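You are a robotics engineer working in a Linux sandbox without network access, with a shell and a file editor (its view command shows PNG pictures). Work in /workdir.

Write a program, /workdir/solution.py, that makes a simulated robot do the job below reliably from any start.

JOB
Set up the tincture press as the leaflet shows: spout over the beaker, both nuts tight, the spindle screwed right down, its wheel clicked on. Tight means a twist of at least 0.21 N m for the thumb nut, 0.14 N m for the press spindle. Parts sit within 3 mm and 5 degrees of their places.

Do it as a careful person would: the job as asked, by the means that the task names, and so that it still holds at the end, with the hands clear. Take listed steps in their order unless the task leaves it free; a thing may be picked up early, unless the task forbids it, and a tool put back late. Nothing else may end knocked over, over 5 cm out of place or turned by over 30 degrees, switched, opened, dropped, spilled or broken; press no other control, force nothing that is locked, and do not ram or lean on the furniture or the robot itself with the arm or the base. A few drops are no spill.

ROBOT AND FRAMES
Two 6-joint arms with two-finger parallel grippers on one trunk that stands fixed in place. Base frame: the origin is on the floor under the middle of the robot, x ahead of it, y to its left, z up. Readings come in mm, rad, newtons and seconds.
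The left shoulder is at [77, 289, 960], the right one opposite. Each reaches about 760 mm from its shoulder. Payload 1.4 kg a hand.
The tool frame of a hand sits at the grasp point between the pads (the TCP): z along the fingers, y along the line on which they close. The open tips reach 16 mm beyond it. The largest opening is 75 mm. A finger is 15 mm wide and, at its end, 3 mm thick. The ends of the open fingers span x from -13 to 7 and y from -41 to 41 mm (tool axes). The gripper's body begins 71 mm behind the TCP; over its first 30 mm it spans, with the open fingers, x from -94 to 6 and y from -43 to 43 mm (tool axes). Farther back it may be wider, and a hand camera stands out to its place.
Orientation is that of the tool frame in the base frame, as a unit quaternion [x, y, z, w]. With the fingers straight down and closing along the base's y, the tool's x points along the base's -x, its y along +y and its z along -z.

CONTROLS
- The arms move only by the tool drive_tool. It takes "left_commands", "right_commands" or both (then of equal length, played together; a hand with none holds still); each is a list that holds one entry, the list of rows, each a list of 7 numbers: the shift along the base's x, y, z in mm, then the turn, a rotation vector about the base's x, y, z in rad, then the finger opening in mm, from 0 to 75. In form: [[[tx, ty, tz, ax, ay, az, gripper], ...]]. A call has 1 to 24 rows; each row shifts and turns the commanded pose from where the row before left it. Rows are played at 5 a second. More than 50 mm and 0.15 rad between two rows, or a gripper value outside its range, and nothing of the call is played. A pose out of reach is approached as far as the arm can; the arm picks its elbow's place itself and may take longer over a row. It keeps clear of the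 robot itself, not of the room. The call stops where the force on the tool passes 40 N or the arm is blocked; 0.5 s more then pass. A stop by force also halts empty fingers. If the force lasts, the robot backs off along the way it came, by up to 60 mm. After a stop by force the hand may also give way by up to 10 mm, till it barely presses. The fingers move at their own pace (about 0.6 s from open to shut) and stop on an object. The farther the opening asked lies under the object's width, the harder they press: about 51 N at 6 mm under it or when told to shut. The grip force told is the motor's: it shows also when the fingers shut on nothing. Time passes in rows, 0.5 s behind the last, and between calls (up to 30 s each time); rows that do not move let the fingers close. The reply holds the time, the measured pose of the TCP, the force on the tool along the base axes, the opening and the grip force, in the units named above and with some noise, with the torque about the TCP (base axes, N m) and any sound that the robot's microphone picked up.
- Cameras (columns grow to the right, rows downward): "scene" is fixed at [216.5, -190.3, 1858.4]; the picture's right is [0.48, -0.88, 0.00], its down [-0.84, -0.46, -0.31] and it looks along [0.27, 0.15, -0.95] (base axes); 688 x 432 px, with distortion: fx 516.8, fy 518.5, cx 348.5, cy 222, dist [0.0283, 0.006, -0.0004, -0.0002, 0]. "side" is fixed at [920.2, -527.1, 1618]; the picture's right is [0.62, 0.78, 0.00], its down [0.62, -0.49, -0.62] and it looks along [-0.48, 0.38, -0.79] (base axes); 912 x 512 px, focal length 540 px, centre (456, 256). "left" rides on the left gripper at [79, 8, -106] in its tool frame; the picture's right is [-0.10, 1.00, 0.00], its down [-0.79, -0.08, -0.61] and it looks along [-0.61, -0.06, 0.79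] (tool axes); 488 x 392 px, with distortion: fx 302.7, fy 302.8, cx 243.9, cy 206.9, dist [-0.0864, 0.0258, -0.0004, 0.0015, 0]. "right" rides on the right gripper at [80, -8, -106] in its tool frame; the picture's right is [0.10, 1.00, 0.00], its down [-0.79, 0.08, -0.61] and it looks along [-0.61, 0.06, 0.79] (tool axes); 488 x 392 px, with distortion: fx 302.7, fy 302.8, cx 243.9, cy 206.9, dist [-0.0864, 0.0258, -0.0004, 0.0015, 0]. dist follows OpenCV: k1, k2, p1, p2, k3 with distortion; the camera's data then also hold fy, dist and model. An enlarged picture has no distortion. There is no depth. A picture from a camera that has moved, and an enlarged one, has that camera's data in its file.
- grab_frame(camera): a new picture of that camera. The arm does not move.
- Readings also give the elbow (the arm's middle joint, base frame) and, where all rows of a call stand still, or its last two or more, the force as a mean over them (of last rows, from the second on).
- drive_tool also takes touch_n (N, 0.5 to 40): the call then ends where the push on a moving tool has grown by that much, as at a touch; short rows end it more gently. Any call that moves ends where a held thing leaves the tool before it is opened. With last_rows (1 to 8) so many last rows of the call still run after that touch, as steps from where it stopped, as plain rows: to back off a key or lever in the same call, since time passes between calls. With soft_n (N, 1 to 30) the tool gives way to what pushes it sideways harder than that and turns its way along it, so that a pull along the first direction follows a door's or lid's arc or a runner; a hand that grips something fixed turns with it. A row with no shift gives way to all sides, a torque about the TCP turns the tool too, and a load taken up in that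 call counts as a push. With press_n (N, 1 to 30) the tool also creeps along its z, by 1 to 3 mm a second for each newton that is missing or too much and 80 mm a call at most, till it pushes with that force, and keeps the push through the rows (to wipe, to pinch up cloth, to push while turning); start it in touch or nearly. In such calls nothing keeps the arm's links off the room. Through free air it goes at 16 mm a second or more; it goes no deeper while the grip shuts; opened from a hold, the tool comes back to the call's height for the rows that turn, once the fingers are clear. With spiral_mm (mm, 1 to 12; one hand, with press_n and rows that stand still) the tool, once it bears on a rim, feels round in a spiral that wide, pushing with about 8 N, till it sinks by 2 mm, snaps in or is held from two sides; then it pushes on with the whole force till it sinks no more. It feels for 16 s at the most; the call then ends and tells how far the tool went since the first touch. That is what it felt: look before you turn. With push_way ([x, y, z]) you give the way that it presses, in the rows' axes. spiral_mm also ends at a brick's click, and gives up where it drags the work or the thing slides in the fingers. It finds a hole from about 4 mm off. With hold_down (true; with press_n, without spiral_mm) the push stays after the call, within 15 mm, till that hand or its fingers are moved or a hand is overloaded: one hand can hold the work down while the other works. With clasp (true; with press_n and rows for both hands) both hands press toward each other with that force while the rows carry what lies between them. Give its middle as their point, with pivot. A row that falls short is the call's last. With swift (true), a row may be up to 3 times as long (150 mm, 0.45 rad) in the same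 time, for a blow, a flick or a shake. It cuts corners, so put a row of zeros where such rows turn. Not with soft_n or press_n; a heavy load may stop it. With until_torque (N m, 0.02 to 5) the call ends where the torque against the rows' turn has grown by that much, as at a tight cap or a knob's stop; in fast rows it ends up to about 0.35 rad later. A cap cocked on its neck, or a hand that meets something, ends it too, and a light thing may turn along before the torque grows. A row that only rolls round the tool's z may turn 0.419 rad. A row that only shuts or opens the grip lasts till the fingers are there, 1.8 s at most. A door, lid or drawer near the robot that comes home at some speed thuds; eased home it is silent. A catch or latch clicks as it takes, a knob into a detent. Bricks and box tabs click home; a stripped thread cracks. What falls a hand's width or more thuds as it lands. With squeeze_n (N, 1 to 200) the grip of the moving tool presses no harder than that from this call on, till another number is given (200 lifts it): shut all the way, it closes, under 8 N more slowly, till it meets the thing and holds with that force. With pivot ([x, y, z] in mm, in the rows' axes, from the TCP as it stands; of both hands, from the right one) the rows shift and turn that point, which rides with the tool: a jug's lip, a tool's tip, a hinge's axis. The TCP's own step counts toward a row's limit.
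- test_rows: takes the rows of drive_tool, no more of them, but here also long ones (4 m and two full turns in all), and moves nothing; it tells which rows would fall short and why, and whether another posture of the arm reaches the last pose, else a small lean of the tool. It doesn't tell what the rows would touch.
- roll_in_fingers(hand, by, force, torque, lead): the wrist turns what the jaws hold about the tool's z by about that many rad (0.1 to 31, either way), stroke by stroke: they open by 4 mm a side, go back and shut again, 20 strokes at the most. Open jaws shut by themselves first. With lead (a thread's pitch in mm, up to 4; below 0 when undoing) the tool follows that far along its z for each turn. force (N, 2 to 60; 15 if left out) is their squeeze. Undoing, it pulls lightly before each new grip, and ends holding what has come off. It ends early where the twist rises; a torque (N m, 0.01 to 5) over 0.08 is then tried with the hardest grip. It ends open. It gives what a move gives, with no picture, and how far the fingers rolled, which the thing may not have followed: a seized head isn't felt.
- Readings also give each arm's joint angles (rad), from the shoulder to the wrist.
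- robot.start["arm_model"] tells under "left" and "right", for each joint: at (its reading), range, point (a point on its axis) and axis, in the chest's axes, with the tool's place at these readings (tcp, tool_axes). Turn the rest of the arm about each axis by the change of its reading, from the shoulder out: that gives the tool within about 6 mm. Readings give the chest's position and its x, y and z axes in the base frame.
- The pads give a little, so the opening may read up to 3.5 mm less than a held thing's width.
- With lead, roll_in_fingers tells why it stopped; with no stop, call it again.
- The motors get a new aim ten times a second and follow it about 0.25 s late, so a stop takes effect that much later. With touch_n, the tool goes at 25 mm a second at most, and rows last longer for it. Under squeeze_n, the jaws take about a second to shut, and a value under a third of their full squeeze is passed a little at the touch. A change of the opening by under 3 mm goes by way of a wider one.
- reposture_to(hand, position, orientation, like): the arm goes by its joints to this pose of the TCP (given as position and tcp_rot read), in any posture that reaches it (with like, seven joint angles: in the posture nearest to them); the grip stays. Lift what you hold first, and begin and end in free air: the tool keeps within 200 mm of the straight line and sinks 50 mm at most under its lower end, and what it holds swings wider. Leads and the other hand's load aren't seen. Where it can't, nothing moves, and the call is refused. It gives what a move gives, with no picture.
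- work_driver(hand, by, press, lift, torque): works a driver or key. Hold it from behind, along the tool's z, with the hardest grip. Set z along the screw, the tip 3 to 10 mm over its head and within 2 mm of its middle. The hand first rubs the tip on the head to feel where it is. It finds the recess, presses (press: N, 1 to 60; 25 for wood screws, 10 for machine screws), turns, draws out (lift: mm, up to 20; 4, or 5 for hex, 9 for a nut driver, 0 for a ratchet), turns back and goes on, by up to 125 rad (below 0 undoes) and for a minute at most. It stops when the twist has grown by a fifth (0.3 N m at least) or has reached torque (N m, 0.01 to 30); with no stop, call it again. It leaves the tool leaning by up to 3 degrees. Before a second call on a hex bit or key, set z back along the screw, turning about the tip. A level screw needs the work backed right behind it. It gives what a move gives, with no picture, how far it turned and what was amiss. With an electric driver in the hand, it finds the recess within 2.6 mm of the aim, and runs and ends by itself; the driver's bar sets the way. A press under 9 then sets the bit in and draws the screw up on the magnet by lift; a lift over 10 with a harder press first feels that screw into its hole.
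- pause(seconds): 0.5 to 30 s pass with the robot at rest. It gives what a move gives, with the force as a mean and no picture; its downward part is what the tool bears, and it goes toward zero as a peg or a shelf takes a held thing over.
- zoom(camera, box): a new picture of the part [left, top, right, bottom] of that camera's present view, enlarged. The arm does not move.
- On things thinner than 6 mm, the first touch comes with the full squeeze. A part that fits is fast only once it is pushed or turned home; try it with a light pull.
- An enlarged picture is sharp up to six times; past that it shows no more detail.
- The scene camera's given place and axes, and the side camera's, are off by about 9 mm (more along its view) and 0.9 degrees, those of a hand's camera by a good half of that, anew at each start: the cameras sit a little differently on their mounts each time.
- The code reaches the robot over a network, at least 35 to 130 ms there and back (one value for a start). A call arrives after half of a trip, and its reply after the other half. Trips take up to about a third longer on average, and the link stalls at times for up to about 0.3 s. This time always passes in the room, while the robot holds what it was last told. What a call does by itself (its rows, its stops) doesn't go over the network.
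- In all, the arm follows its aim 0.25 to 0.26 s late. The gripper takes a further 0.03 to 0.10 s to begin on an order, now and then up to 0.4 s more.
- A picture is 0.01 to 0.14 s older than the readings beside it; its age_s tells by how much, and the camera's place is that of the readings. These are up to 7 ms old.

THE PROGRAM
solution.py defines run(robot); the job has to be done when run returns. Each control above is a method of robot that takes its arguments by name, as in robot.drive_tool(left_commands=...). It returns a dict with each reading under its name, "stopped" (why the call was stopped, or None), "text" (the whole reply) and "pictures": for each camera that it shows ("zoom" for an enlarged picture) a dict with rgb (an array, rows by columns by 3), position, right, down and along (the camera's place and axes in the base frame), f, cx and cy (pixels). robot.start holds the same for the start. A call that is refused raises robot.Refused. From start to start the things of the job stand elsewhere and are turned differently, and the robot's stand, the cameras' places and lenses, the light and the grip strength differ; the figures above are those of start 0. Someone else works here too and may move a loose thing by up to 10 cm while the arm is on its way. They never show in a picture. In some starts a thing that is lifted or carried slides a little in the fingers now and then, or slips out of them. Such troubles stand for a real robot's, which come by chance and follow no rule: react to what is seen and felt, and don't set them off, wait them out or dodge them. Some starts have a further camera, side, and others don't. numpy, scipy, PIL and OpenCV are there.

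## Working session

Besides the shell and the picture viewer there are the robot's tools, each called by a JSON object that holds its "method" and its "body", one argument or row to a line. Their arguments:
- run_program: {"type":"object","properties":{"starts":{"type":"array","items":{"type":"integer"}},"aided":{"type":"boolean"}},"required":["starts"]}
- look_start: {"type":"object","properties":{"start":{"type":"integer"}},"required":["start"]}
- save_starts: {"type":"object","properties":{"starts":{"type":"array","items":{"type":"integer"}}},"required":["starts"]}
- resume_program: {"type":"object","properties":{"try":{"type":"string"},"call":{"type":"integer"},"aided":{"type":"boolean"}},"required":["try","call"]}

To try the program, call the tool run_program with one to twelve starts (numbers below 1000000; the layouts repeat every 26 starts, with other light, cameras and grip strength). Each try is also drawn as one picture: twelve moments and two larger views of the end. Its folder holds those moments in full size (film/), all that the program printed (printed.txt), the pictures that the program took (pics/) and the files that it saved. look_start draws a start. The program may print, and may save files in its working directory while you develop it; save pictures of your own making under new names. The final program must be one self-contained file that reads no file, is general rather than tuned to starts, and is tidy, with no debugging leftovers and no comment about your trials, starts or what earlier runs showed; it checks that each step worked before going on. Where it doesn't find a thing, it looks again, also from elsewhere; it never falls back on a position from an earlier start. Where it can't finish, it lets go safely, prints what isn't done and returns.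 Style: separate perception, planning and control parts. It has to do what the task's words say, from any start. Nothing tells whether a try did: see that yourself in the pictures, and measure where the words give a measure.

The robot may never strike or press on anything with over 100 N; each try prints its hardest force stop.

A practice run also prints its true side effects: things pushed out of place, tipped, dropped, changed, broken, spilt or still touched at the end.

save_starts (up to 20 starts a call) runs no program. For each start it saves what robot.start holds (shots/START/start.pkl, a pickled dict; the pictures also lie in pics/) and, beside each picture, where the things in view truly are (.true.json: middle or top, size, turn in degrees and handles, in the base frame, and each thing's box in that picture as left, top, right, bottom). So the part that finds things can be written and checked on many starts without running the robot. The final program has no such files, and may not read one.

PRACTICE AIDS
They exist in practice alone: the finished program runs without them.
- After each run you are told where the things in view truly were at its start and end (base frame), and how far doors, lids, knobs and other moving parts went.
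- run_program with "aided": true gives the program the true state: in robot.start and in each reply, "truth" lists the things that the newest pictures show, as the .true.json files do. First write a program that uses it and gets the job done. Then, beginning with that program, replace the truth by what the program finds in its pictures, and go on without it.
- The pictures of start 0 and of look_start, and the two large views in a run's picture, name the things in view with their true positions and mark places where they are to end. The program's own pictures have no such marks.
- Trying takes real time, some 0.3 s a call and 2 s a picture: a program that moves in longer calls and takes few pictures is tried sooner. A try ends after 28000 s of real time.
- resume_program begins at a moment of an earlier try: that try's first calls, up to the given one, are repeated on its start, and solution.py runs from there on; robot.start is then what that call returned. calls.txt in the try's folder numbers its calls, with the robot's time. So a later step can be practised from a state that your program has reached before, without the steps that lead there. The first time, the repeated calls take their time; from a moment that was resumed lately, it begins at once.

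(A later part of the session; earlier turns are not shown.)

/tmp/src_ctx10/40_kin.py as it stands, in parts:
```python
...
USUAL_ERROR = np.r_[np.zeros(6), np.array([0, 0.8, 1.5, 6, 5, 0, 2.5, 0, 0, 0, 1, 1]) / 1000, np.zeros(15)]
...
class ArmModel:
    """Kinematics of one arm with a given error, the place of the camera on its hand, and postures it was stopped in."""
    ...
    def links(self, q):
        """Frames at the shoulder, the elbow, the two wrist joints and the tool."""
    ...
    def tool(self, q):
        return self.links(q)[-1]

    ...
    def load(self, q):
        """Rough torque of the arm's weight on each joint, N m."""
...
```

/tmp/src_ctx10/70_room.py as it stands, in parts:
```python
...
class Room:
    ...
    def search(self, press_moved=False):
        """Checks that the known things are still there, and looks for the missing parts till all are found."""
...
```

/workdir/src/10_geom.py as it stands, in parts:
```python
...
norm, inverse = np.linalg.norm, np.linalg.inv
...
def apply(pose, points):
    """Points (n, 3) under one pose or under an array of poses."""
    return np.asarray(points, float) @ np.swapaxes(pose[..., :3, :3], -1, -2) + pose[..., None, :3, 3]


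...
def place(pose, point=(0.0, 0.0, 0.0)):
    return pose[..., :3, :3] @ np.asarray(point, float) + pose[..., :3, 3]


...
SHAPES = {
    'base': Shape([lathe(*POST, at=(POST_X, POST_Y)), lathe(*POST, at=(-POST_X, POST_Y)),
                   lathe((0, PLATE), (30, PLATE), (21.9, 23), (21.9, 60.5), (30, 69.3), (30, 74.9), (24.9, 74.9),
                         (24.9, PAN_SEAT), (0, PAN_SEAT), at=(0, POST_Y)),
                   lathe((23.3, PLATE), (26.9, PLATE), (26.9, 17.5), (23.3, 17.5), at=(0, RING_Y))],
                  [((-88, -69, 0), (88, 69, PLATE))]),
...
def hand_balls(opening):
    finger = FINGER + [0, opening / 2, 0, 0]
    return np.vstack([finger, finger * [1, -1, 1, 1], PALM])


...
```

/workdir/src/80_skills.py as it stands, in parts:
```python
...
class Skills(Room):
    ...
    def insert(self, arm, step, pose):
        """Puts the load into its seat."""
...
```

```bash
cd /workdir; export OMP_NUM_THREADS=1; grep -n "FINGER\b" -A14 src/10_geom.py | sed -n 1,50p; cat > /tmp/pc.py <<'E'
import sys,re; sys.path.insert(0,'/workdir/dev')
from ld import *
import collections
HB=hand_balls(75.0)
def parts(m,q):
    frames = m.links(q)
    centres = apply(frames[4], HB[:, :3])
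    radii, (low, high), y = HB[:,3], SHAPES['trunk'].boxes[0], -300 * m.sign
    beyond = np.maximum(centres - high, low - centres)
    return norm(np.maximum(beyond, 0), axis=-1) + np.minimum(beyond.max(-1), 0) - radii
for name in ('030_start0','035_start18'):
    o=pickle.load(open(f'runs/{name}/probe.pkl','rb'))
    G=collections.defaultdict(list); PASS=[]
    for e in o:
        if name[:3]=='030': side,qs,op,other,text=e
        else: side='left'; qs=e[4]; text=e[6]
        m=ArmModel(side,0*USUAL_ERROR)
        r=re.search(r"\(row (\d+): the arm would meet the robot's body; short by ([\d.]+) mm and ([\d.]+) rad",text)
        if text.startswith('every'): k=len(qs)
        elif r: k=int(r[1])
        else: continue
        PASS.append(parts(m,qs[:k]).min(0))
        if r:
            g=parts(m,qs[k]); i=g.argmin()
            if g.min()<30: G[i].append((g.min(),*place(m.tool(qs[k]),HB[i,:3])))
    print(name); PASS=np.sort(PASS,0)
    for k in sorted(G):
        v=np.array(G[k]); v=v[np.argsort(-v[:,0])]
        print('ball',k,HB[k].round(0), 'n',len(v),'fail max',v[:4,0].round(0),'at',v[0,1:].round(0),'passed min',PASS[[0,2,5,10],k].round(0))
E
python3 /tmp/pc.py
```

```text
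370:FINGER = finger_balls()
371-PALM = np.array([(x, y, -81, 11) for x in np.linspace(-85, -3, 6) for y in np.linspace(-34, 34, 5)]
372-                + [(-44, 0, z, 31) for z in (-105, -130)] + [(x, 0, -122, 12) for x in range(-10, 70, 15)]
373-                + [(85, 0, -120, 26), (-44, 0, -185, 56)], float)
374-
375-
376-def hand_balls(opening):
377:    finger = FINGER + [0, opening / 2, 0, 0]
378-    return np.vstack([finger, finger * [1, -1, 1, 1], PALM])
379-
380-
381-def ball_corners(centres, radii):
382-    """Points whose hull holds the balls."""
383-    ways = np.array([way for way in itertools.product((-1, 0, 1), repeat=3) if any(way)])
384-    ways = 1.1 * ways / norm(ways, axis=1, keepdims=True)
385-    return (np.array(centres)[:, None] + np.reshape(radii, (-1, 1, 1)) * ways).reshape(-1, 3)
386-
387-
388-def behind_fingers(points, eye, opening):
389-    """Which of the points a finger hides from the eye, all in tool axes."""
390-    hidden = np.zeros(len(points), bool)
391-    for side, depth in itertools.product((-1, 1), (0.3, 3.5, 8, 14)):
030_start0
ball 0 [-3. 40. 14.  2.] n 58 fail max [30. 29. 28. 27.] at [142. 233. 890.] passed min [1. 2. 2. 3.]
ball 1 [-0. 40. 14.  2.] n 5 fail max [-2. -3. -5. -7.] at [162. 151. 858.] passed min [1. 1. 2. 3.]
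ball 2 [ 2. 40. 14.  2.] n 4 fail max [  4.  -7.  -8. -11.] at [-15. 416. 864.] passed min [1. 1. 2. 3.]
ball 3 [ 5. 40. 14.  2.] n 120 fail max [27. 27. 25. 23.] at [191. 179. 859.] passed min [-1.  0.  1.  1.]
ball 8 [ 5. 40. 11.  2.] n 3 fail max [-2. -6. -9.] at [ 162. -407.  839.] passed min [-0.  1.  2.  3.]
ball 9 [-9. 40.  7.  2.] n 1 fail max [4.] at [  53. -414.  864.] passed min [4. 5. 6. 7.]
ball 13 [ 5. 40.  7.  2.] n 1 fail max [-1.] at [135. 416. 859.] passed min [1. 1. 3. 4.]
ball 25 [ 4. 40. -0.  3.] n 2 fail max [13. -1.] at [121. 430. 863.] passed min [1. 4. 5. 7.]
ball 26 [-17.  41.  -5.   3.] n 2 fail max [-2. -5.] at [163. 115. 858.] passed min [ 5.  6.  9. 10.]
ball 30 [ 4. 41. -5.  3.] n 3 fail max [-0. -4. -4.] at [ 164. -386.  860.] passed min [2. 4. 6. 9.]
ball 31 [-21.  41. -10.   4.] n 2 fail max [13. 12.] at [-52. 417. 875.] passed min [ 5.  7.  7. 11.]
ball 35 [  3.  41. -10.   4.] n 1 fail max [-2.] at [ 164. -135.  858.] passed min [ 1.  5.  7. 11.]
ball 36 [-25.  43. -17.   5.] n 2 fail max [ 0. -5.] at [166. 288. 862.] passed min [ 5.  7.  8. 10.]
ball 40 [  2.  43. -17.   5.] n 2 fail max [ 9. -6.] at [175. 421. 836.] passed min [ 2.  5.  9. 12.]
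ball 41 [-31.  44. -26.   7.] n 3 fail max [23. -0. -2.] at [166. 369. 887.] passed min [-1.  7.  9. 13.]
ball 44 [  0.  44. -26.   7.] n 4 fail max [ -9.  -9. -12. -14.] at [156. -72. 856.] passed min [ 1.  6.  9. 13.]
ball 45 [-38.  48. -38.  11.] n 12 fail max [17. 10.  9.  5.] at [161. 290. 886.] passed min [-2.  2.  7.  9.]
ball 48 [ -4.  48. -38.  11.] n 10 fail max [14. 12.  3.  3.] at [ 10. 440. 856.] passed min [ 2.  4.  7. 11.]
ball 49 [-77.  50. -56.  12.] n 35 fail max [30. 26. 26. 23.] at [ 87.   8. 900.] passed min [-5. -1.  3.  6.]
ball 50 [-59.  50. -56.  12.] n 5 fail max [-2. -3. -4. -9.] at [169.  61. 867.] passed min [ 5.  8. 10. 13.]
ball 52 [-23.  50. -56.  12.] n 2 fail max [17. -9.] at [172. 443. 808.] passed min [ 0.  8. 12. 18.]
ball 53 [ -6.  50. -56.  12.] n 11 fail max [18. 16. 14.  8.] at [ 14. 445. 851.] passed min [ 0.  4.  6. 11.]
ball 54 [ -3. -40.  14.   2.] n 54 fail max [28. 27. 26. 24.] at [141. 360. 888.] passed min [1. 2. 3. 3.]
ball 55 [ -0. -40.  14.   2.] n 3 fail max [ -2.  -3. -11.] at [155. 414. 858.] passed min [-0.  2.  2.  3.]
ball 56 [  2. -40.  14.   2.] n 3 fail max [ 1. -7. -9.] at [132. 417. 861.] passed min [0. 1. 2. 3.]
ball 57 [  5. -40.  14.   2.] n 100 fail max [28. 26. 26. 25.] at [ 91. 444. 867.] passed min [-0.  0.  1.  2.]
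ball 58 [ -6. -40.  11.   2.] n 1 fail max [-4.] at [157. 396. 856.] passed min [3. 3. 4. 6.]
ball 62 [  5. -40.  11.   2.] n 7 fail max [26.  7.  6.  1.] at [181. 196. 878.] passed min [1. 2. 3. 4.]
ball 63 [ -9. -40.   7.   2.] n 1 fail max [-4.] at [ 160. -100.  856.] passed min [4. 4. 5. 7.]
ball 67 [  5. -40.   7.   2.] n 2 fail max [6. 1.] at [123. 422. 860.] passed min [0. 3. 4. 4.]
ball 68 [-11. -40.   4.   2.] n 2 fail max [7. 1.] at [ -1. 417. 867.] passed min [4. 5. 7. 8.]
ball 73 [  5. -40.   4.   2.] n 3 fail max [ 8. -7. -7.] at [108. 424. 864.] passed min [0. 3. 4. 5.]
ball 74 [-14. -40.  -0.   3.] n 2 fail max [ 8. -6.] at [170. 382. 866.] passed min [3. 5. 7. 9.]
ball 79 [  4. -40.  -0.   3.] n 3 fail max [  8.  -3. -10.] at [-100.  425.  834.] passed min [1. 3. 4. 6.]
ball 80 [-17. -41.  -5.   3.] n 1 fail max [-21.] at [145. -87. 840.] passed min [3. 4. 7. 9.]
ball 81 [-12. -41.  -5.   3.] n 1 fail max [-9.] at [156. 409. 851.] passed min [ 3.  5.  7. 10.]
ball 84 [  4. -41.  -5.   3.] n 9 fail max [12.  0. -0. -1.] at [ 69. 430. 860.] passed min [0. 2. 4. 6.]
ball 85 [-21. -41. -10.   4.] n 1 fail max [-3.] at [ 161. -413.  858.] passed min [ 2.  4.  8. 10.]
ball 89 [  3. -41. -10.   4.] n 4 fail max [-0. -1. -4. -7.] at [165.  72. 859.] passed min [-1.  2.  4.  6.]
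ball 90 [-25. -43. -17.   5.] n 4 fail max [15.  6. -2. -8.] at [136. 433. 867.] passed min [-1.  4. 10. 12.]
ball 92 [-11. -43. -17.   5.] n 1 fail max [-4.] at [163.  73. 858.] passed min [ 1.  3.  6. 11.]
ball 94 [  2. -43. -17.   5.] n 8 fail max [19.  2.  0. -0.] at [ 157. -440.  856.] passed min [-4.  1.  4.  5.]
ball 95 [-31. -44. -26.   7.] n 1 fail max [-1.] at [ 166. -148.  863.] passed min [ 2.  4. 12. 14.]
ball 98 [  0. -44. -26.   7.] n 6 fail max [-3. -3. -4. -8.] at [166.  57. 855.] passed min [-2. -0.  2.  6.]
ball 99 [-38. -48. -38.  11.] n 6 fail max [26. 11.  7.  4.] at [164. 244. 895.] passed min [ 2.  7. 10. 12.]
ball 100 [-27. -48. -38.  11.] n 1 fail max [-18.] at [154. 185. 851.] passed min [ 1.  3.  8. 15.]
ball 102 [ -4. -48. -38.  11.] n 5 fail max [ 6.  1. -1. -9.] at [174. 163. 870.] passed min [-1.  2.  3.  7.]
ball 103 [-77. -50. -56.  12.] n 49 fail max [30. 26. 24. 21.] at [168. 407. 900.] passed min [-3.  2.  3.  4.]
ball 104 [-59. -50. -56.  12.] n 3 fail max [6. 3. 1.] at [ 83. 430. 869.] passed min [0. 5. 7. 9.]
ball 105 [-41. -50. -56.  12.] n 3 fail max [12.  3.  1.] at [185. 419. 786.] passed min [ 4.  7. 10. 14.]
ball 106 [-23. -50. -56.  12.] n 4 fail max [ 16.  -5.  -8. -23.] at [ 99. 444. 862.] passed min [ 2.  6. 10. 13.]
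ball 107 [ -6. -50. -56.  12.] n 18 fail max [13.  5.  5.  3.] at [173. 439. 815.] passed min [1. 4. 6. 8.]
ball 108 [-85. -34. -81.  11.] n 3 fail max [ 15.   1. -22.] at [ 42. 416. 884.] passed min [ 0.  4.  8. 17.]
ball 109 [-85. -17. -81.  11.] n 2 fail max [21. -5.] at [ 53. 433. 884.] passed min [-1. 10. 11. 17.]
ball 110 [-85.   0. -81.  11.] n 2 fail max [20. -2.] at [166. 314. 888.] passed min [ 3.  9. 12. 18.]
ball 111 [-85.  17. -81.  11.] n 3 fail max [10.  1.  0.] at [ -3. 415. 879.] passed min [ 2.  5.  9. 13.]
ball 112 [-85.  34. -81.  11.] n 7 fail max [26. 12.  4.  3.] at [168. 240. 895.] passed min [-1.  4. 11. 15.]
ball 133 [ -3. -34. -81.  11.] n 2 fail max [5. 4.] at [178. 279. 837.] passed min [ 5.  9. 16. 19.]
ball 137 [ -3.  34. -81.  11.] n 2 fail max [ 12. -13.] at [180. 331. 873.] passed min [-1. 10. 15. 21.]
ball 138 [ -44.    0. -105.   31.] n 1 fail max [-12.] at [ 180. -115.  865.] passed min [ 0.  5. 19. 28.]
ball 139 [ -44.    0. -130.   31.] n 2 fail max [ -1. -23.] at [175. 117. 885.] passed min [-8.  2. 15. 21.]
ball 143 [  35.    0. -122.   12.] n 1 fail max [-4.] at [ 113. -416.  866.] passed min [ 1.  7. 20. 24.]
ball 146 [  85.    0. -120.   26.] n 90 fail max [27. 24. 18. 16.] at [ 49. 214. 911.] passed min [-19. -15. -13. -11.]
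ball 147 [ -44.    0. -185.   56.] n 11 fail max [25. 20.  1. -7.] at [ 161. -203.  939.] passed min [-19.  -9.  -1.   3.]
035_start18
ball 3 [ 5. 40. 14.  2.] n 1 fail max [9.] at [158. 426. 789.] passed min [1. 2. 3. 4.]
ball 8 [ 5. 40. 11.  2.] n 11 fail max [12. -3. -3. -3.] at [162. 429. 789.] passed min [-2. -0.  0.  2.]
ball 13 [ 5. 40.  7.  2.] n 7 fail max [-2. -2. -2. -2.] at [162. 329. 792.] passed min [-2. -2. -2. -0.]
ball 19 [ 5. 40.  4.  2.] n 8 fail max [21. 15. 13.  9.] at [185. 340. 787.] passed min [-2. -1. -0. -0.]
ball 25 [ 4. 40. -0.  3.] n 19 fail max [-1. -1. -2. -5.] at [164.  31. 792.] passed min [-1. -0. -0.  1.]
ball 30 [ 4. 41. -5.  3.] n 18 fail max [-0. -6. -6. -6.] at [165. 132. 791.] passed min [-2.  0.  1.  1.]
ball 35 [  3.  41. -10.   4.] n 26 fail max [13.  6.  5.  1.] at [179. 341. 788.] passed min [-3. -1.  1.  1.]
ball 40 [  2.  43. -17.   5.] n 17 fail max [ 5. -2. -2. -2.] at [172. 343. 790.] passed min [-2. -2. -2.  1.]
ball 44 [  0.  44. -26.   7.] n 31 fail max [-1. -2. -2. -2.] at [167. 145. 787.] passed min [-3.  0.  1.  1.]
ball 48 [ -4.  48. -38.  11.] n 68 fail max [11.  9.  8.  7.] at [162. 429. 774.] passed min [-2. -1. -1. -1.]
ball 53 [ -6.  50. -56.  12.] n 90 fail max [15.  6.  6.  2.] at [170. 441. 806.] passed min [1. 1. 1. 1.]
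ball 57 [  5. -40.  14.   2.] n 2 fail max [ 6. -4.] at [169. 358. 786.] passed min [1. 2. 3. 3.]
ball 62 [  5. -40.  11.   2.] n 7 fail max [10. -3. -3. -4.] at [173. 360. 787.] passed min [-2. -1. -0.  1.]
ball 67 [  5. -40.   7.   2.] n 6 fail max [-2. -2. -2. -3.] at [162. 314. 790.] passed min [-2. -2. -2. -1.]
ball 73 [  5. -40.   4.   2.] n 4 fail max [ 3. -2. -2. -2.] at [167. 360. 788.] passed min [-2. -1. -0. -0.]
ball 79 [  4. -40.  -0.   3.] n 10 fail max [ 2. -3. -4. -5.] at [165. 418. 795.] passed min [-1.  0.  1.  1.]
ball 84 [  4. -41.  -5.   3.] n 15 fail max [ 2. -0. -2. -4.] at [167. 417. 801.] passed min [-2.  1.  1.  1.]
ball 89 [  3. -41. -10.   4.] n 10 fail max [-3. -3. -3. -5.] at [161. 359. 789.] passed min [-3. -1.  1.  1.]
ball 94 [  2. -43. -17.   5.] n 10 fail max [ 1. -2. -2. -4.] at [168. 361. 787.] passed min [-2. -2. -2.  1.]
ball 98 [  0. -44. -26.   7.] n 21 fail max [ 6. -0. -1. -1.] at [173. 361. 784.] passed min [-3. -1.  1.  1.]
ball 102 [ -4. -48. -38.  11.] n 57 fail max [11.  3.  3.  0.] at [184. 302. 824.] passed min [-2. -2. -1. -1.]
ball 106 [-23. -50. -56.  12.] n 3 fail max [ 5. -4. -4.] at [179. 420. 810.] passed min [5. 5. 6. 6.]
ball 107 [ -6. -50. -56.  12.] n 159 fail max [5. 3. 3. 3.] at [178. 422. 848.] passed min [1. 1. 1. 1.]
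ball 112 [-85.  34. -81.  11.] n 2 fail max [-4. -4.] at [169. -34. 829.] passed min [ 6.  6. 11. 23.]
ball 133 [ -3. -34. -81.  11.] n 23 fail max [10. 10.  2.  2.] at [183. 316. 861.] passed min [-1. -1. -0.  0.]
ball 135 [ -3.   0. -81.  11.] n 1 fail max [7.] at [179. 420. 831.] passed min [-0.  0.  0.  0.]
ball 136 [ -3.  17. -81.  11.] n 9 fail max [16.  3.  3.  3.] at [187. 425. 846.] passed min [-0.  0.  0.  0.]
ball 139 [ -44.    0. -130.   31.] n 4 fail max [ -1.  -4.  -5. -11.] at [181.   0. 881.] passed min [-2.  5. 17. 32.]
ball 146 [  85.    0. -120.   26.] n 195 fail max [14.  8.  7.  7.] at [132. 367. 898.] passed min [-13. -12. -12. -11.]
ball 147 [ -44.    0. -185.   56.] n 4 fail max [-28. -36. -46. -60.] at [160.   0. 886.] passed min [-5.  4. 12. 14.]
```

```bash
cd /workdir; ls runs/034_start18 | head -50; cat runs/034_start18/printed.txt | tail -30; ls runs/034_start18/film
```

```text
calls.txt
ck_129.pkl
ck_134.pkl
ck_149.pkl
ck_227.pkl
ck_253.pkl
ck_284.pkl
ck_331.pkl
ck_347.pkl
ck_370.pkl
ck_492.pkl
ck_512.pkl
ck_530.pkl
ck_650.pkl
ck_670.pkl
ck_688.pkl
ck_89.pkl
film
film.png
log.txt
pics
pics.pkl
printed.txt
solution.py
start.pkl
track.pkl
Giving up: the pouch is out of reach.
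Not done: pouch in the basket, ram on the pouch, first sleeve on its post, second sleeve on its post, bar on the posts, first nut tight, second nut tight, spindle screwed down, wheel clicked on
688 1269 2935
00_0s.png
01_53s.png
02_97s.png
03_131s.png
04_215s.png
05_279s.png
06_414s.png
07_517s.png
08_641s.png
09_817s.png
10_1127s.png
11_1316s.png
```

{"method": "look_start", "body": {
  "start": 18
}}

```text
t: 0.0
left_position: [282.7, 271.6, 1006.5]
left_tcp_rot: [0.0, 1.0, 0.002, -0.01]
left_contact_force: [-1.8, 0.7, -0.2]
left_moment: [-0.02, -0.03, 0.01]
left_gripper_width: 75.0
left_finger_force: 0.0
left_joint angles: [0.108, 0.007, 0.0, 1.717, 1.436, 1.573, 0.108]
left_elbow: [84.6, 298.1, 1224.6]
right_position: [271.2, -25.4, 978.2]
right_tcp_rot: [-0.003, 1.0, 0.005, 0.001]
right_contact_force: [0.0, 0.1, 0.3]
right_moment: [0.04, -0.02, 0.01]
right_gripper_width: 74.8
right_finger_force: 0.0
right_joint angles: [0.819, 0.391, 0.0, 1.361, 1.381, 1.564, 0.815]
right_elbow: [143.0, -212.0, 1204.2]
chest position: [0.1, 0.0, 960.0]
chest axes: [[1.0, 0.0004, 0.0], [-0.0004, 1.0, 0.0], [0.0, 0.0, 1.0]]
pictures: runs/036_start18/pics/000_scene.png, runs/036_start18/pics/000_right.png, runs/036_start18/pics/000_left.png, runs/036_start18/pics/000_side.png
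```

View /workdir/runs/036_start18/pics/000_scene.png

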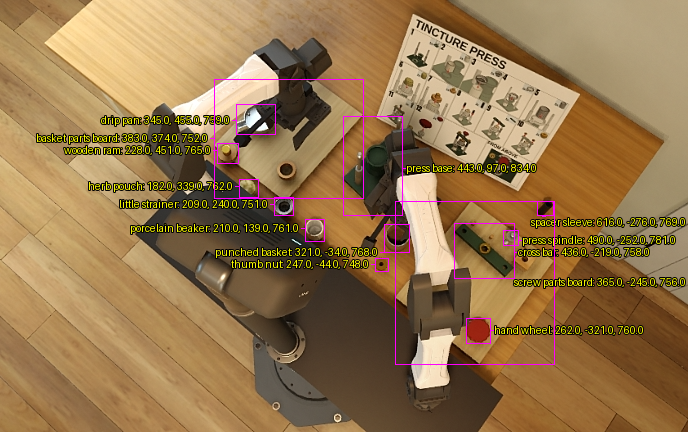

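```bash
cd /workdir; cat src/70_room.py
```

```text
# ======================================================================================
# Control: getting about and looking round
# ======================================================================================

PARKED = np.array([-2.2, -0.2, 1.65, 1.4, np.pi / 2, 0.0])
AHEAD = np.array([0.0, -0.2, 1.65, 1.4, np.pi / 2, 0.0])
WHOLE_TABLE = np.array([(x, y, TABLE) for x in (-100, 1050) for y in (-800, 900)])
SEARCH_LOW, SEARCH_HIGH = (-560, -240), (560, 400)
BASE_VIEWS = 7
MM = np.array([1e3, 1e3, 1e3, 1, 1, 1]) #DBG


class Room:
    """What is known of the things on the table, and the means to keep that up to date.

    press holds the base and the parts that are in their places; placed is a part that has been let go on
    the press but is not yet known to be right.
    """

    def __init__(self, robot):
        self.rig = Rig(robot)
        self.arms = self.rig.arms
        self.cameras = {name: given_camera_pose(robot.start['pictures'][name])
                        for name in ('scene', 'side') if name in robot.start['pictures']}
        self.aligned = set()
        self.things, self.press, self.placed = [], [], None
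        self.sightings, self.stands, self.false_finds = [], [], []
        self.vain_searches = 0

    @property
    def models(self):
        return {side: arm.model for side, arm in self.arms.items()}

    @property
    def base(self):
        return self.press[0]

    @property
    def loose(self):
        return [thing for thing in self.things if thing.kind in RESTS and thing not in (*self.press, self.placed)]

    def missing(self):
        """The kinds of the parts whose places are not known."""
        return list((Counter(step.kind for step in STEPS) - Counter(thing.kind for thing in self.things)).elements())

    def others(self, *left_out):
        return [thing for thing in self.things if thing not in left_out]

    def obstacles(self, *left_out):
        return self.others(*left_out) + [TRUNK]

    # ---- getting about

    def travel(self, arm, goal, opening=None, margin=22.0):
        """Takes the arm, with what it holds, round all things to the joint angles goal."""
        things = self.obstacles()
        arm.opening = arm.opening if opening is None else opening
        width = arm.width if arm.load else max(arm.opening, arm.width)
        if not np.isfinite(goal).all() or arm_clearance(arm.model, goal, things, arm.opening) < -3:
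            raise Setback(f'the {arm.side} arm has no room where it is to go')
        path = plan_path(arm.model, arm.q, goal, lambda q: arm_clearance(arm.model, q, things, width, arm.load), margin)
        if not arm.aim_known:
            arm.reset_aim()
        postures = np.vstack([arm.q, arm.steps(path, 32.0 if arm.load else 45.0)])
        try:
            arm.run(postures[1:])
        except Blocked:
            arm.model.barred.append(postures[min(sweep(postures, arm.q).argmin() + 1, len(postures) - 1)])
            arm.retrace(postures)
            raise
        if not arm.aim_known:
            arm.reset_aim()

    def come_down_to(self, arm, tool, opening=None):
        """Travels to a tool pose, arriving from as far above as the arm reaches."""
        rise = next((rise for rise in (26, 18, 10) if arm.reaches(shift(z=rise) @ tool)), 0)
        self.travel(arm, arm.model.joints(shift(z=rise) @ tool), opening)
        if rise:
            arm.move(tool, 10.0)

    def swing(self, arm, posture=PARKED):
        """Brings the arm to a resting posture; parked, it is out of the other's way and out of the cameras' views."""
        for last_try in (False, False, True):
            try:
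                if abs(arm.q - posture).max() > 0.2:
                    self.travel(arm, posture, margin=35.0)
                return
            except Setback:
                if last_try:
                    raise
                arm.back_off()

    def use(self, side):
        self.swing(self.arms['left' if side == 'right' else 'right'])
        return self.arms[side]

    # ---- looking round

    def look(self, camera, pose, area):
        """A view from above on the points of area, joined from enlarged pictures, with the robot left blank."""
        whole = self.rig.lens(camera, pose)
        pixels = whole.pixels(area)
        low, high = np.clip([pixels.min(0) - 10, pixels.max(0) + 10], 0, whole.size)
        counts = np.ceil((high - low + 1) / whole.size * 0.9 * TOP_VIEW_SCALE / whole.scale(area.mean(0))).astype(int)
        magnification = 0.93 * (whole.size * counts / (high - low + 1)).min()
        tiles = [self.rig.zoom(camera, low + (high - low) * (np.array(tile) + 0.5) / counts, magnification)
                 for tile in np.ndindex(*counts)]
        picture = top_view(tiles, pose, area)
        for hull in TRUNK_HULLS + [hull for arm in self.arms.values() for hull in arm.model.hulls(arm.q, arm.width)]:
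            picture.blank_out(hull)
        return picture

    def fixed_views(self, area):
        """(camera, picture) for the fixed cameras, with the arms first aside and then ahead."""
        for posture, camera in itertools.product((PARKED, AHEAD), self.cameras):
            for arm in self.arms.values():
                self.swing(arm, posture)
            yield camera, self.look(camera, self.cameras[camera], area)

    def views(self):
        """(picture, part of the table) for views of the workplace from ever other places, at last from the hands."""
        frame = workplace(self.things)
        corners = apply(frame, box_corners((*SEARCH_LOW, 0), (*SEARCH_HIGH, 70)))
        for camera, picture in self.fixed_views(corners):
            if camera not in self.aligned:
                self.move_camera(camera, picture, align_camera(picture, self.others(*self.loose)))
            yield picture, (frame, SEARCH_LOW, SEARCH_HIGH)
        for spot in grid(np.eye(4), SEARCH_LOW, SEARCH_HIGH, 300):
            with suppress(Setback):
                arm, low, high = self.look_at(place(frame, spot), self.obstacles()), spot[:2] - 180, spot[:2] + 180
                corners = apply(frame, box_corners((*low, 0), (*high, 0)))
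                yield self.look(arm.side, arm.tool @ arm.model.mount, corners), (frame, low, high)

    def move_camera(self, camera, picture, move):
        D.p('camera', camera, as_vector(inverse(picture.pose) @ move @ picture.pose) * MM) #DBG
        picture.move_camera(move)
        self.cameras[camera] = move @ self.cameras[camera]
        self.aligned.add(camera)

    def plausible(self, part):
        """Whether a find is within reach, and has not twice turned out to be nothing."""
        reach = min(norm((part.middle - place(model.root))[:2]) for model in self.models.values())
        return reach < 780 and sum(other.kind == part.kind and norm(other.middle - part.middle) < 15
                                   for other in self.false_finds) < 2

    def forget(self, part):
        self.things.remove(part)
        self.false_finds.append(part)

    def add_parts(self, picture, area):
        """Notes the missing parts that a picture shows; doubtful ones only if a hand's camera confirms them."""
        doubts = 0
        for score, part in find_parts(picture, self.missing, self.things, area):
            D.p('found', part.kind, score, part.middle, np.degrees(lean(part.pose)), self.plausible(part)) #DBG
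            if self.plausible(part) and score > LIKELY and upright(part):
                self.things.append(part)
            elif self.plausible(part) and self.sightings and doubts < 4:
                doubts += 1
                with suppress(Setback):
                    self.look_closer(part)
        D.p('missing', self.missing(), D.pic('top', picture.halved, self.things)) #DBG

    def look_at(self, point, things):
        """Brings a hand's camera over a point on the table; returns that arm."""
        view = plan_view(self.models, point, things)
        if view is None:
            raise Setback('no hand gets a view of the place')
        arm = self.use(view[0])
        self.travel(arm, view[1], 75, margin=40)
        return arm

    def look_closer(self, find):
        """Notes the part that is at the place of a doubtful find, or else that there is none."""
        picture = self.look_at(find.middle, self.obstacles() + [find]).picture(find.middle, find.shape.radius + 55)
        area = on_table(*find.middle[:2], 0), (-25, -25), (25, 25)
        score, part = next(find_parts(picture, lambda: [find.kind], self.things, area), (0, find))
        D.p('closer', score, part.middle, np.degrees(lean(part.pose)), D.true(part), D.pic('closer', picture, [part])) #DBG
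        (self.things if score > DOUBTFUL else self.false_finds).append(part)

    def survey(self):
        """The first look: finds the base, the boards, the leaflet and such parts as are in sight."""
        for camera, picture in self.fixed_views(WHOLE_TABLE):
            try:
                base, move = find_base(picture)
                self.move_camera(camera, picture, move)
                fixed = find_boards(picture, base)
            except Setback:
                self.aligned.clear()
                continue
            frame = workplace(fixed)
            self.things, self.press = [base, *fixed, find_leaflet(picture, frame)[1]], [base]
            return self.add_parts(picture, (frame, SEARCH_LOW, SEARCH_HIGH))
        raise Setback('the base and the boards are not in sight')

    def search(self, press_moved=False):
        """Checks that the known things are still there, and looks for the missing parts till all are found."""
        for count, (picture, area) in enumerate(self.views()):
            if count == 0:
                self.check_parts(picture)
                self.check_press(picture, press_moved)
            if self.missing():
                self.add_parts(picture, area)
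            if not self.missing():
                self.vain_searches = 0
                return
        self.vain_searches += 1
        self.false_finds.clear()

    def check_parts(self, picture):
        for part in self.loose:
            if picture.sees(part) and not self.perched(part):
                thing = locate(picture, part, self.others(part), 10)[1]
                score = conviction(picture, thing, neighbours(part, self.others(part)))
                score += likeness(picture, thing, self.things)
                D.p('check', part.kind, score, thing.middle - part.middle) #DBG
                if score < (0.3 if upright(part) else 0.17):
                    self.things.remove(part)

    def check_press(self, picture, press_moved):
        """If the press has moved, it is measured anew by both hands."""
        group = self.press + [self.placed] * bool(self.placed)
        move, score = refind(picture, self.press, 130, 0.8)
        change = as_vector(inverse(self.base.pose) @ move @ self.base.pose)
        D.p('check press', score, change * MM, D.pic('press', picture.halved, moved(group, move))) #DBG
        if score > 0.3 and (press_moved or norm(change[3:]) > 8 or abs(change[2]) > 0.05):
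            self.shift_press(move)
            self.add_stand()
            for side in self.arms:
                self.sight_base_from_views(side, max(2, BASE_VIEWS - self.count_sightings(side)))

    def perched(self, part):
        """Whether a part lies on the press and not on the table."""
        return part.middle[2] - place(rest(part, self.things), part.shape.middle)[2] > 9

    # ---- calibration

    def add_stand(self):
        self.stands.append((*place(self.base.pose)[:2], heading(self.base.pose)))

    def count_sightings(self, side):
        return sum(sighting[0] == side for sighting in self.sightings)

    def shift_press(self, move):
        for thing in self.press + [self.placed] * bool(self.placed):
            thing.pose = move @ thing.pose

    def calibrate_mount(self, arm):
        """Measures where the hand's camera sits, from pictures of the fingers; tells whether that worked."""
        pictures, openings = [], []
        for opening in (30, 75):
            arm.set_fingers(opening)
            picture = arm.picture(place(arm.tool), 45)
            picture.pose, picture.mount = arm.model.mount, None
            pictures.append(picture)
            openings.append(arm.width)
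        mount, score = measure_mount(pictures, openings)
        D.p('mount', arm.side, score, as_vector(inverse(arm.model.mount) @ mount) * MM) #DBG
        if score > 0.45:
            arm.model.mount = mount
        return score > 0.45

    def sight_base(self, arm):
        """Measures the base with the hand's camera and calibrates anew; tells whether the base was found."""
        reach = (70, 40, 25)[min(2, self.count_sightings(arm.side))]
        picture = arm.picture(place(self.base.pose @ SIGHT_POINT), 110 + reach)
        hiders = self.others(*self.press)
        found = moved(self.press, slide_search(picture, self.press, reach, hiders)[0])
        move, score = fit([picture], found, found[0].pose @ SIGHT_POINT, [0.1] * 3 + [20] * 3, hiders,
                          (8, 6, 6, 4, 4, 2.5, 1.5, 1.2))
        D.p('sight', arm.side, score, as_vector(inverse(self.base.pose) @ move @ found[0].pose) * MM, D.pic('sight', picture, moved(found, move), hiders)) #DBG
        if score < 0.3:
            return False
        seen = inverse(picture.pose) @ move @ found[0].pose
        self.sightings.append((arm.side, len(self.stands) - 1, arm.read, arm.torques, arm.slack, seen))
        models, stands = calibrate(self.models, self.sightings, self.stands)
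        for side, model in models.items():
            self.arms[side].model = model
        self.shift_press(on_table(*stands[-1]) @ inverse(self.base.pose))
        return True

    def sight_base_from_views(self, side, count):
        """Looks at the base from so many places, and from spare ones where that fails."""
        arm, seen = self.use(side), 0
        views = plan_base_views(arm.model, self.base.pose, self.obstacles(), count + 4)
        views, spares = views[:count], views[count:]
        while views:
            view = views.pop(int(sweep(np.array(views), arm.q).argmin()))
            with suppress(Setback):
                self.travel(arm, view, 75, margin=40)
                seen += self.sight_base(arm)
            if spares and seen + len(views) < count:
                views.append(spares.pop(0))

    def calibrate_arms(self):
        """Calibrates both arms on the base, and carries the correction of its place over to all that was seen."""
        self.add_stand()
        supposed = self.base.pose
        for side, arm in self.arms.items():
            for posture in (arm.q, AHEAD, PARKED):
                self.swing(arm, posture)
                if self.calibrate_mount(arm):
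                    break
            self.sight_base_from_views(side, BASE_VIEWS)
            D.p('cal', side, np.round(arm.model.error * np.r_[[1e3] * 18, MM, MM, 1, 1, 1], 1).tolist(), place(self.base.pose), np.degrees(heading(self.base.pose))) #DBG
        if len(self.sightings) < 4:
            raise Setback('the cameras on the hands do not find the base')
        move = self.base.pose @ inverse(supposed)
        for thing in self.others(self.base):
            thing.pose = move @ thing.pose
        for camera in self.aligned:
            self.cameras[camera] = move @ self.cameras[camera]
```

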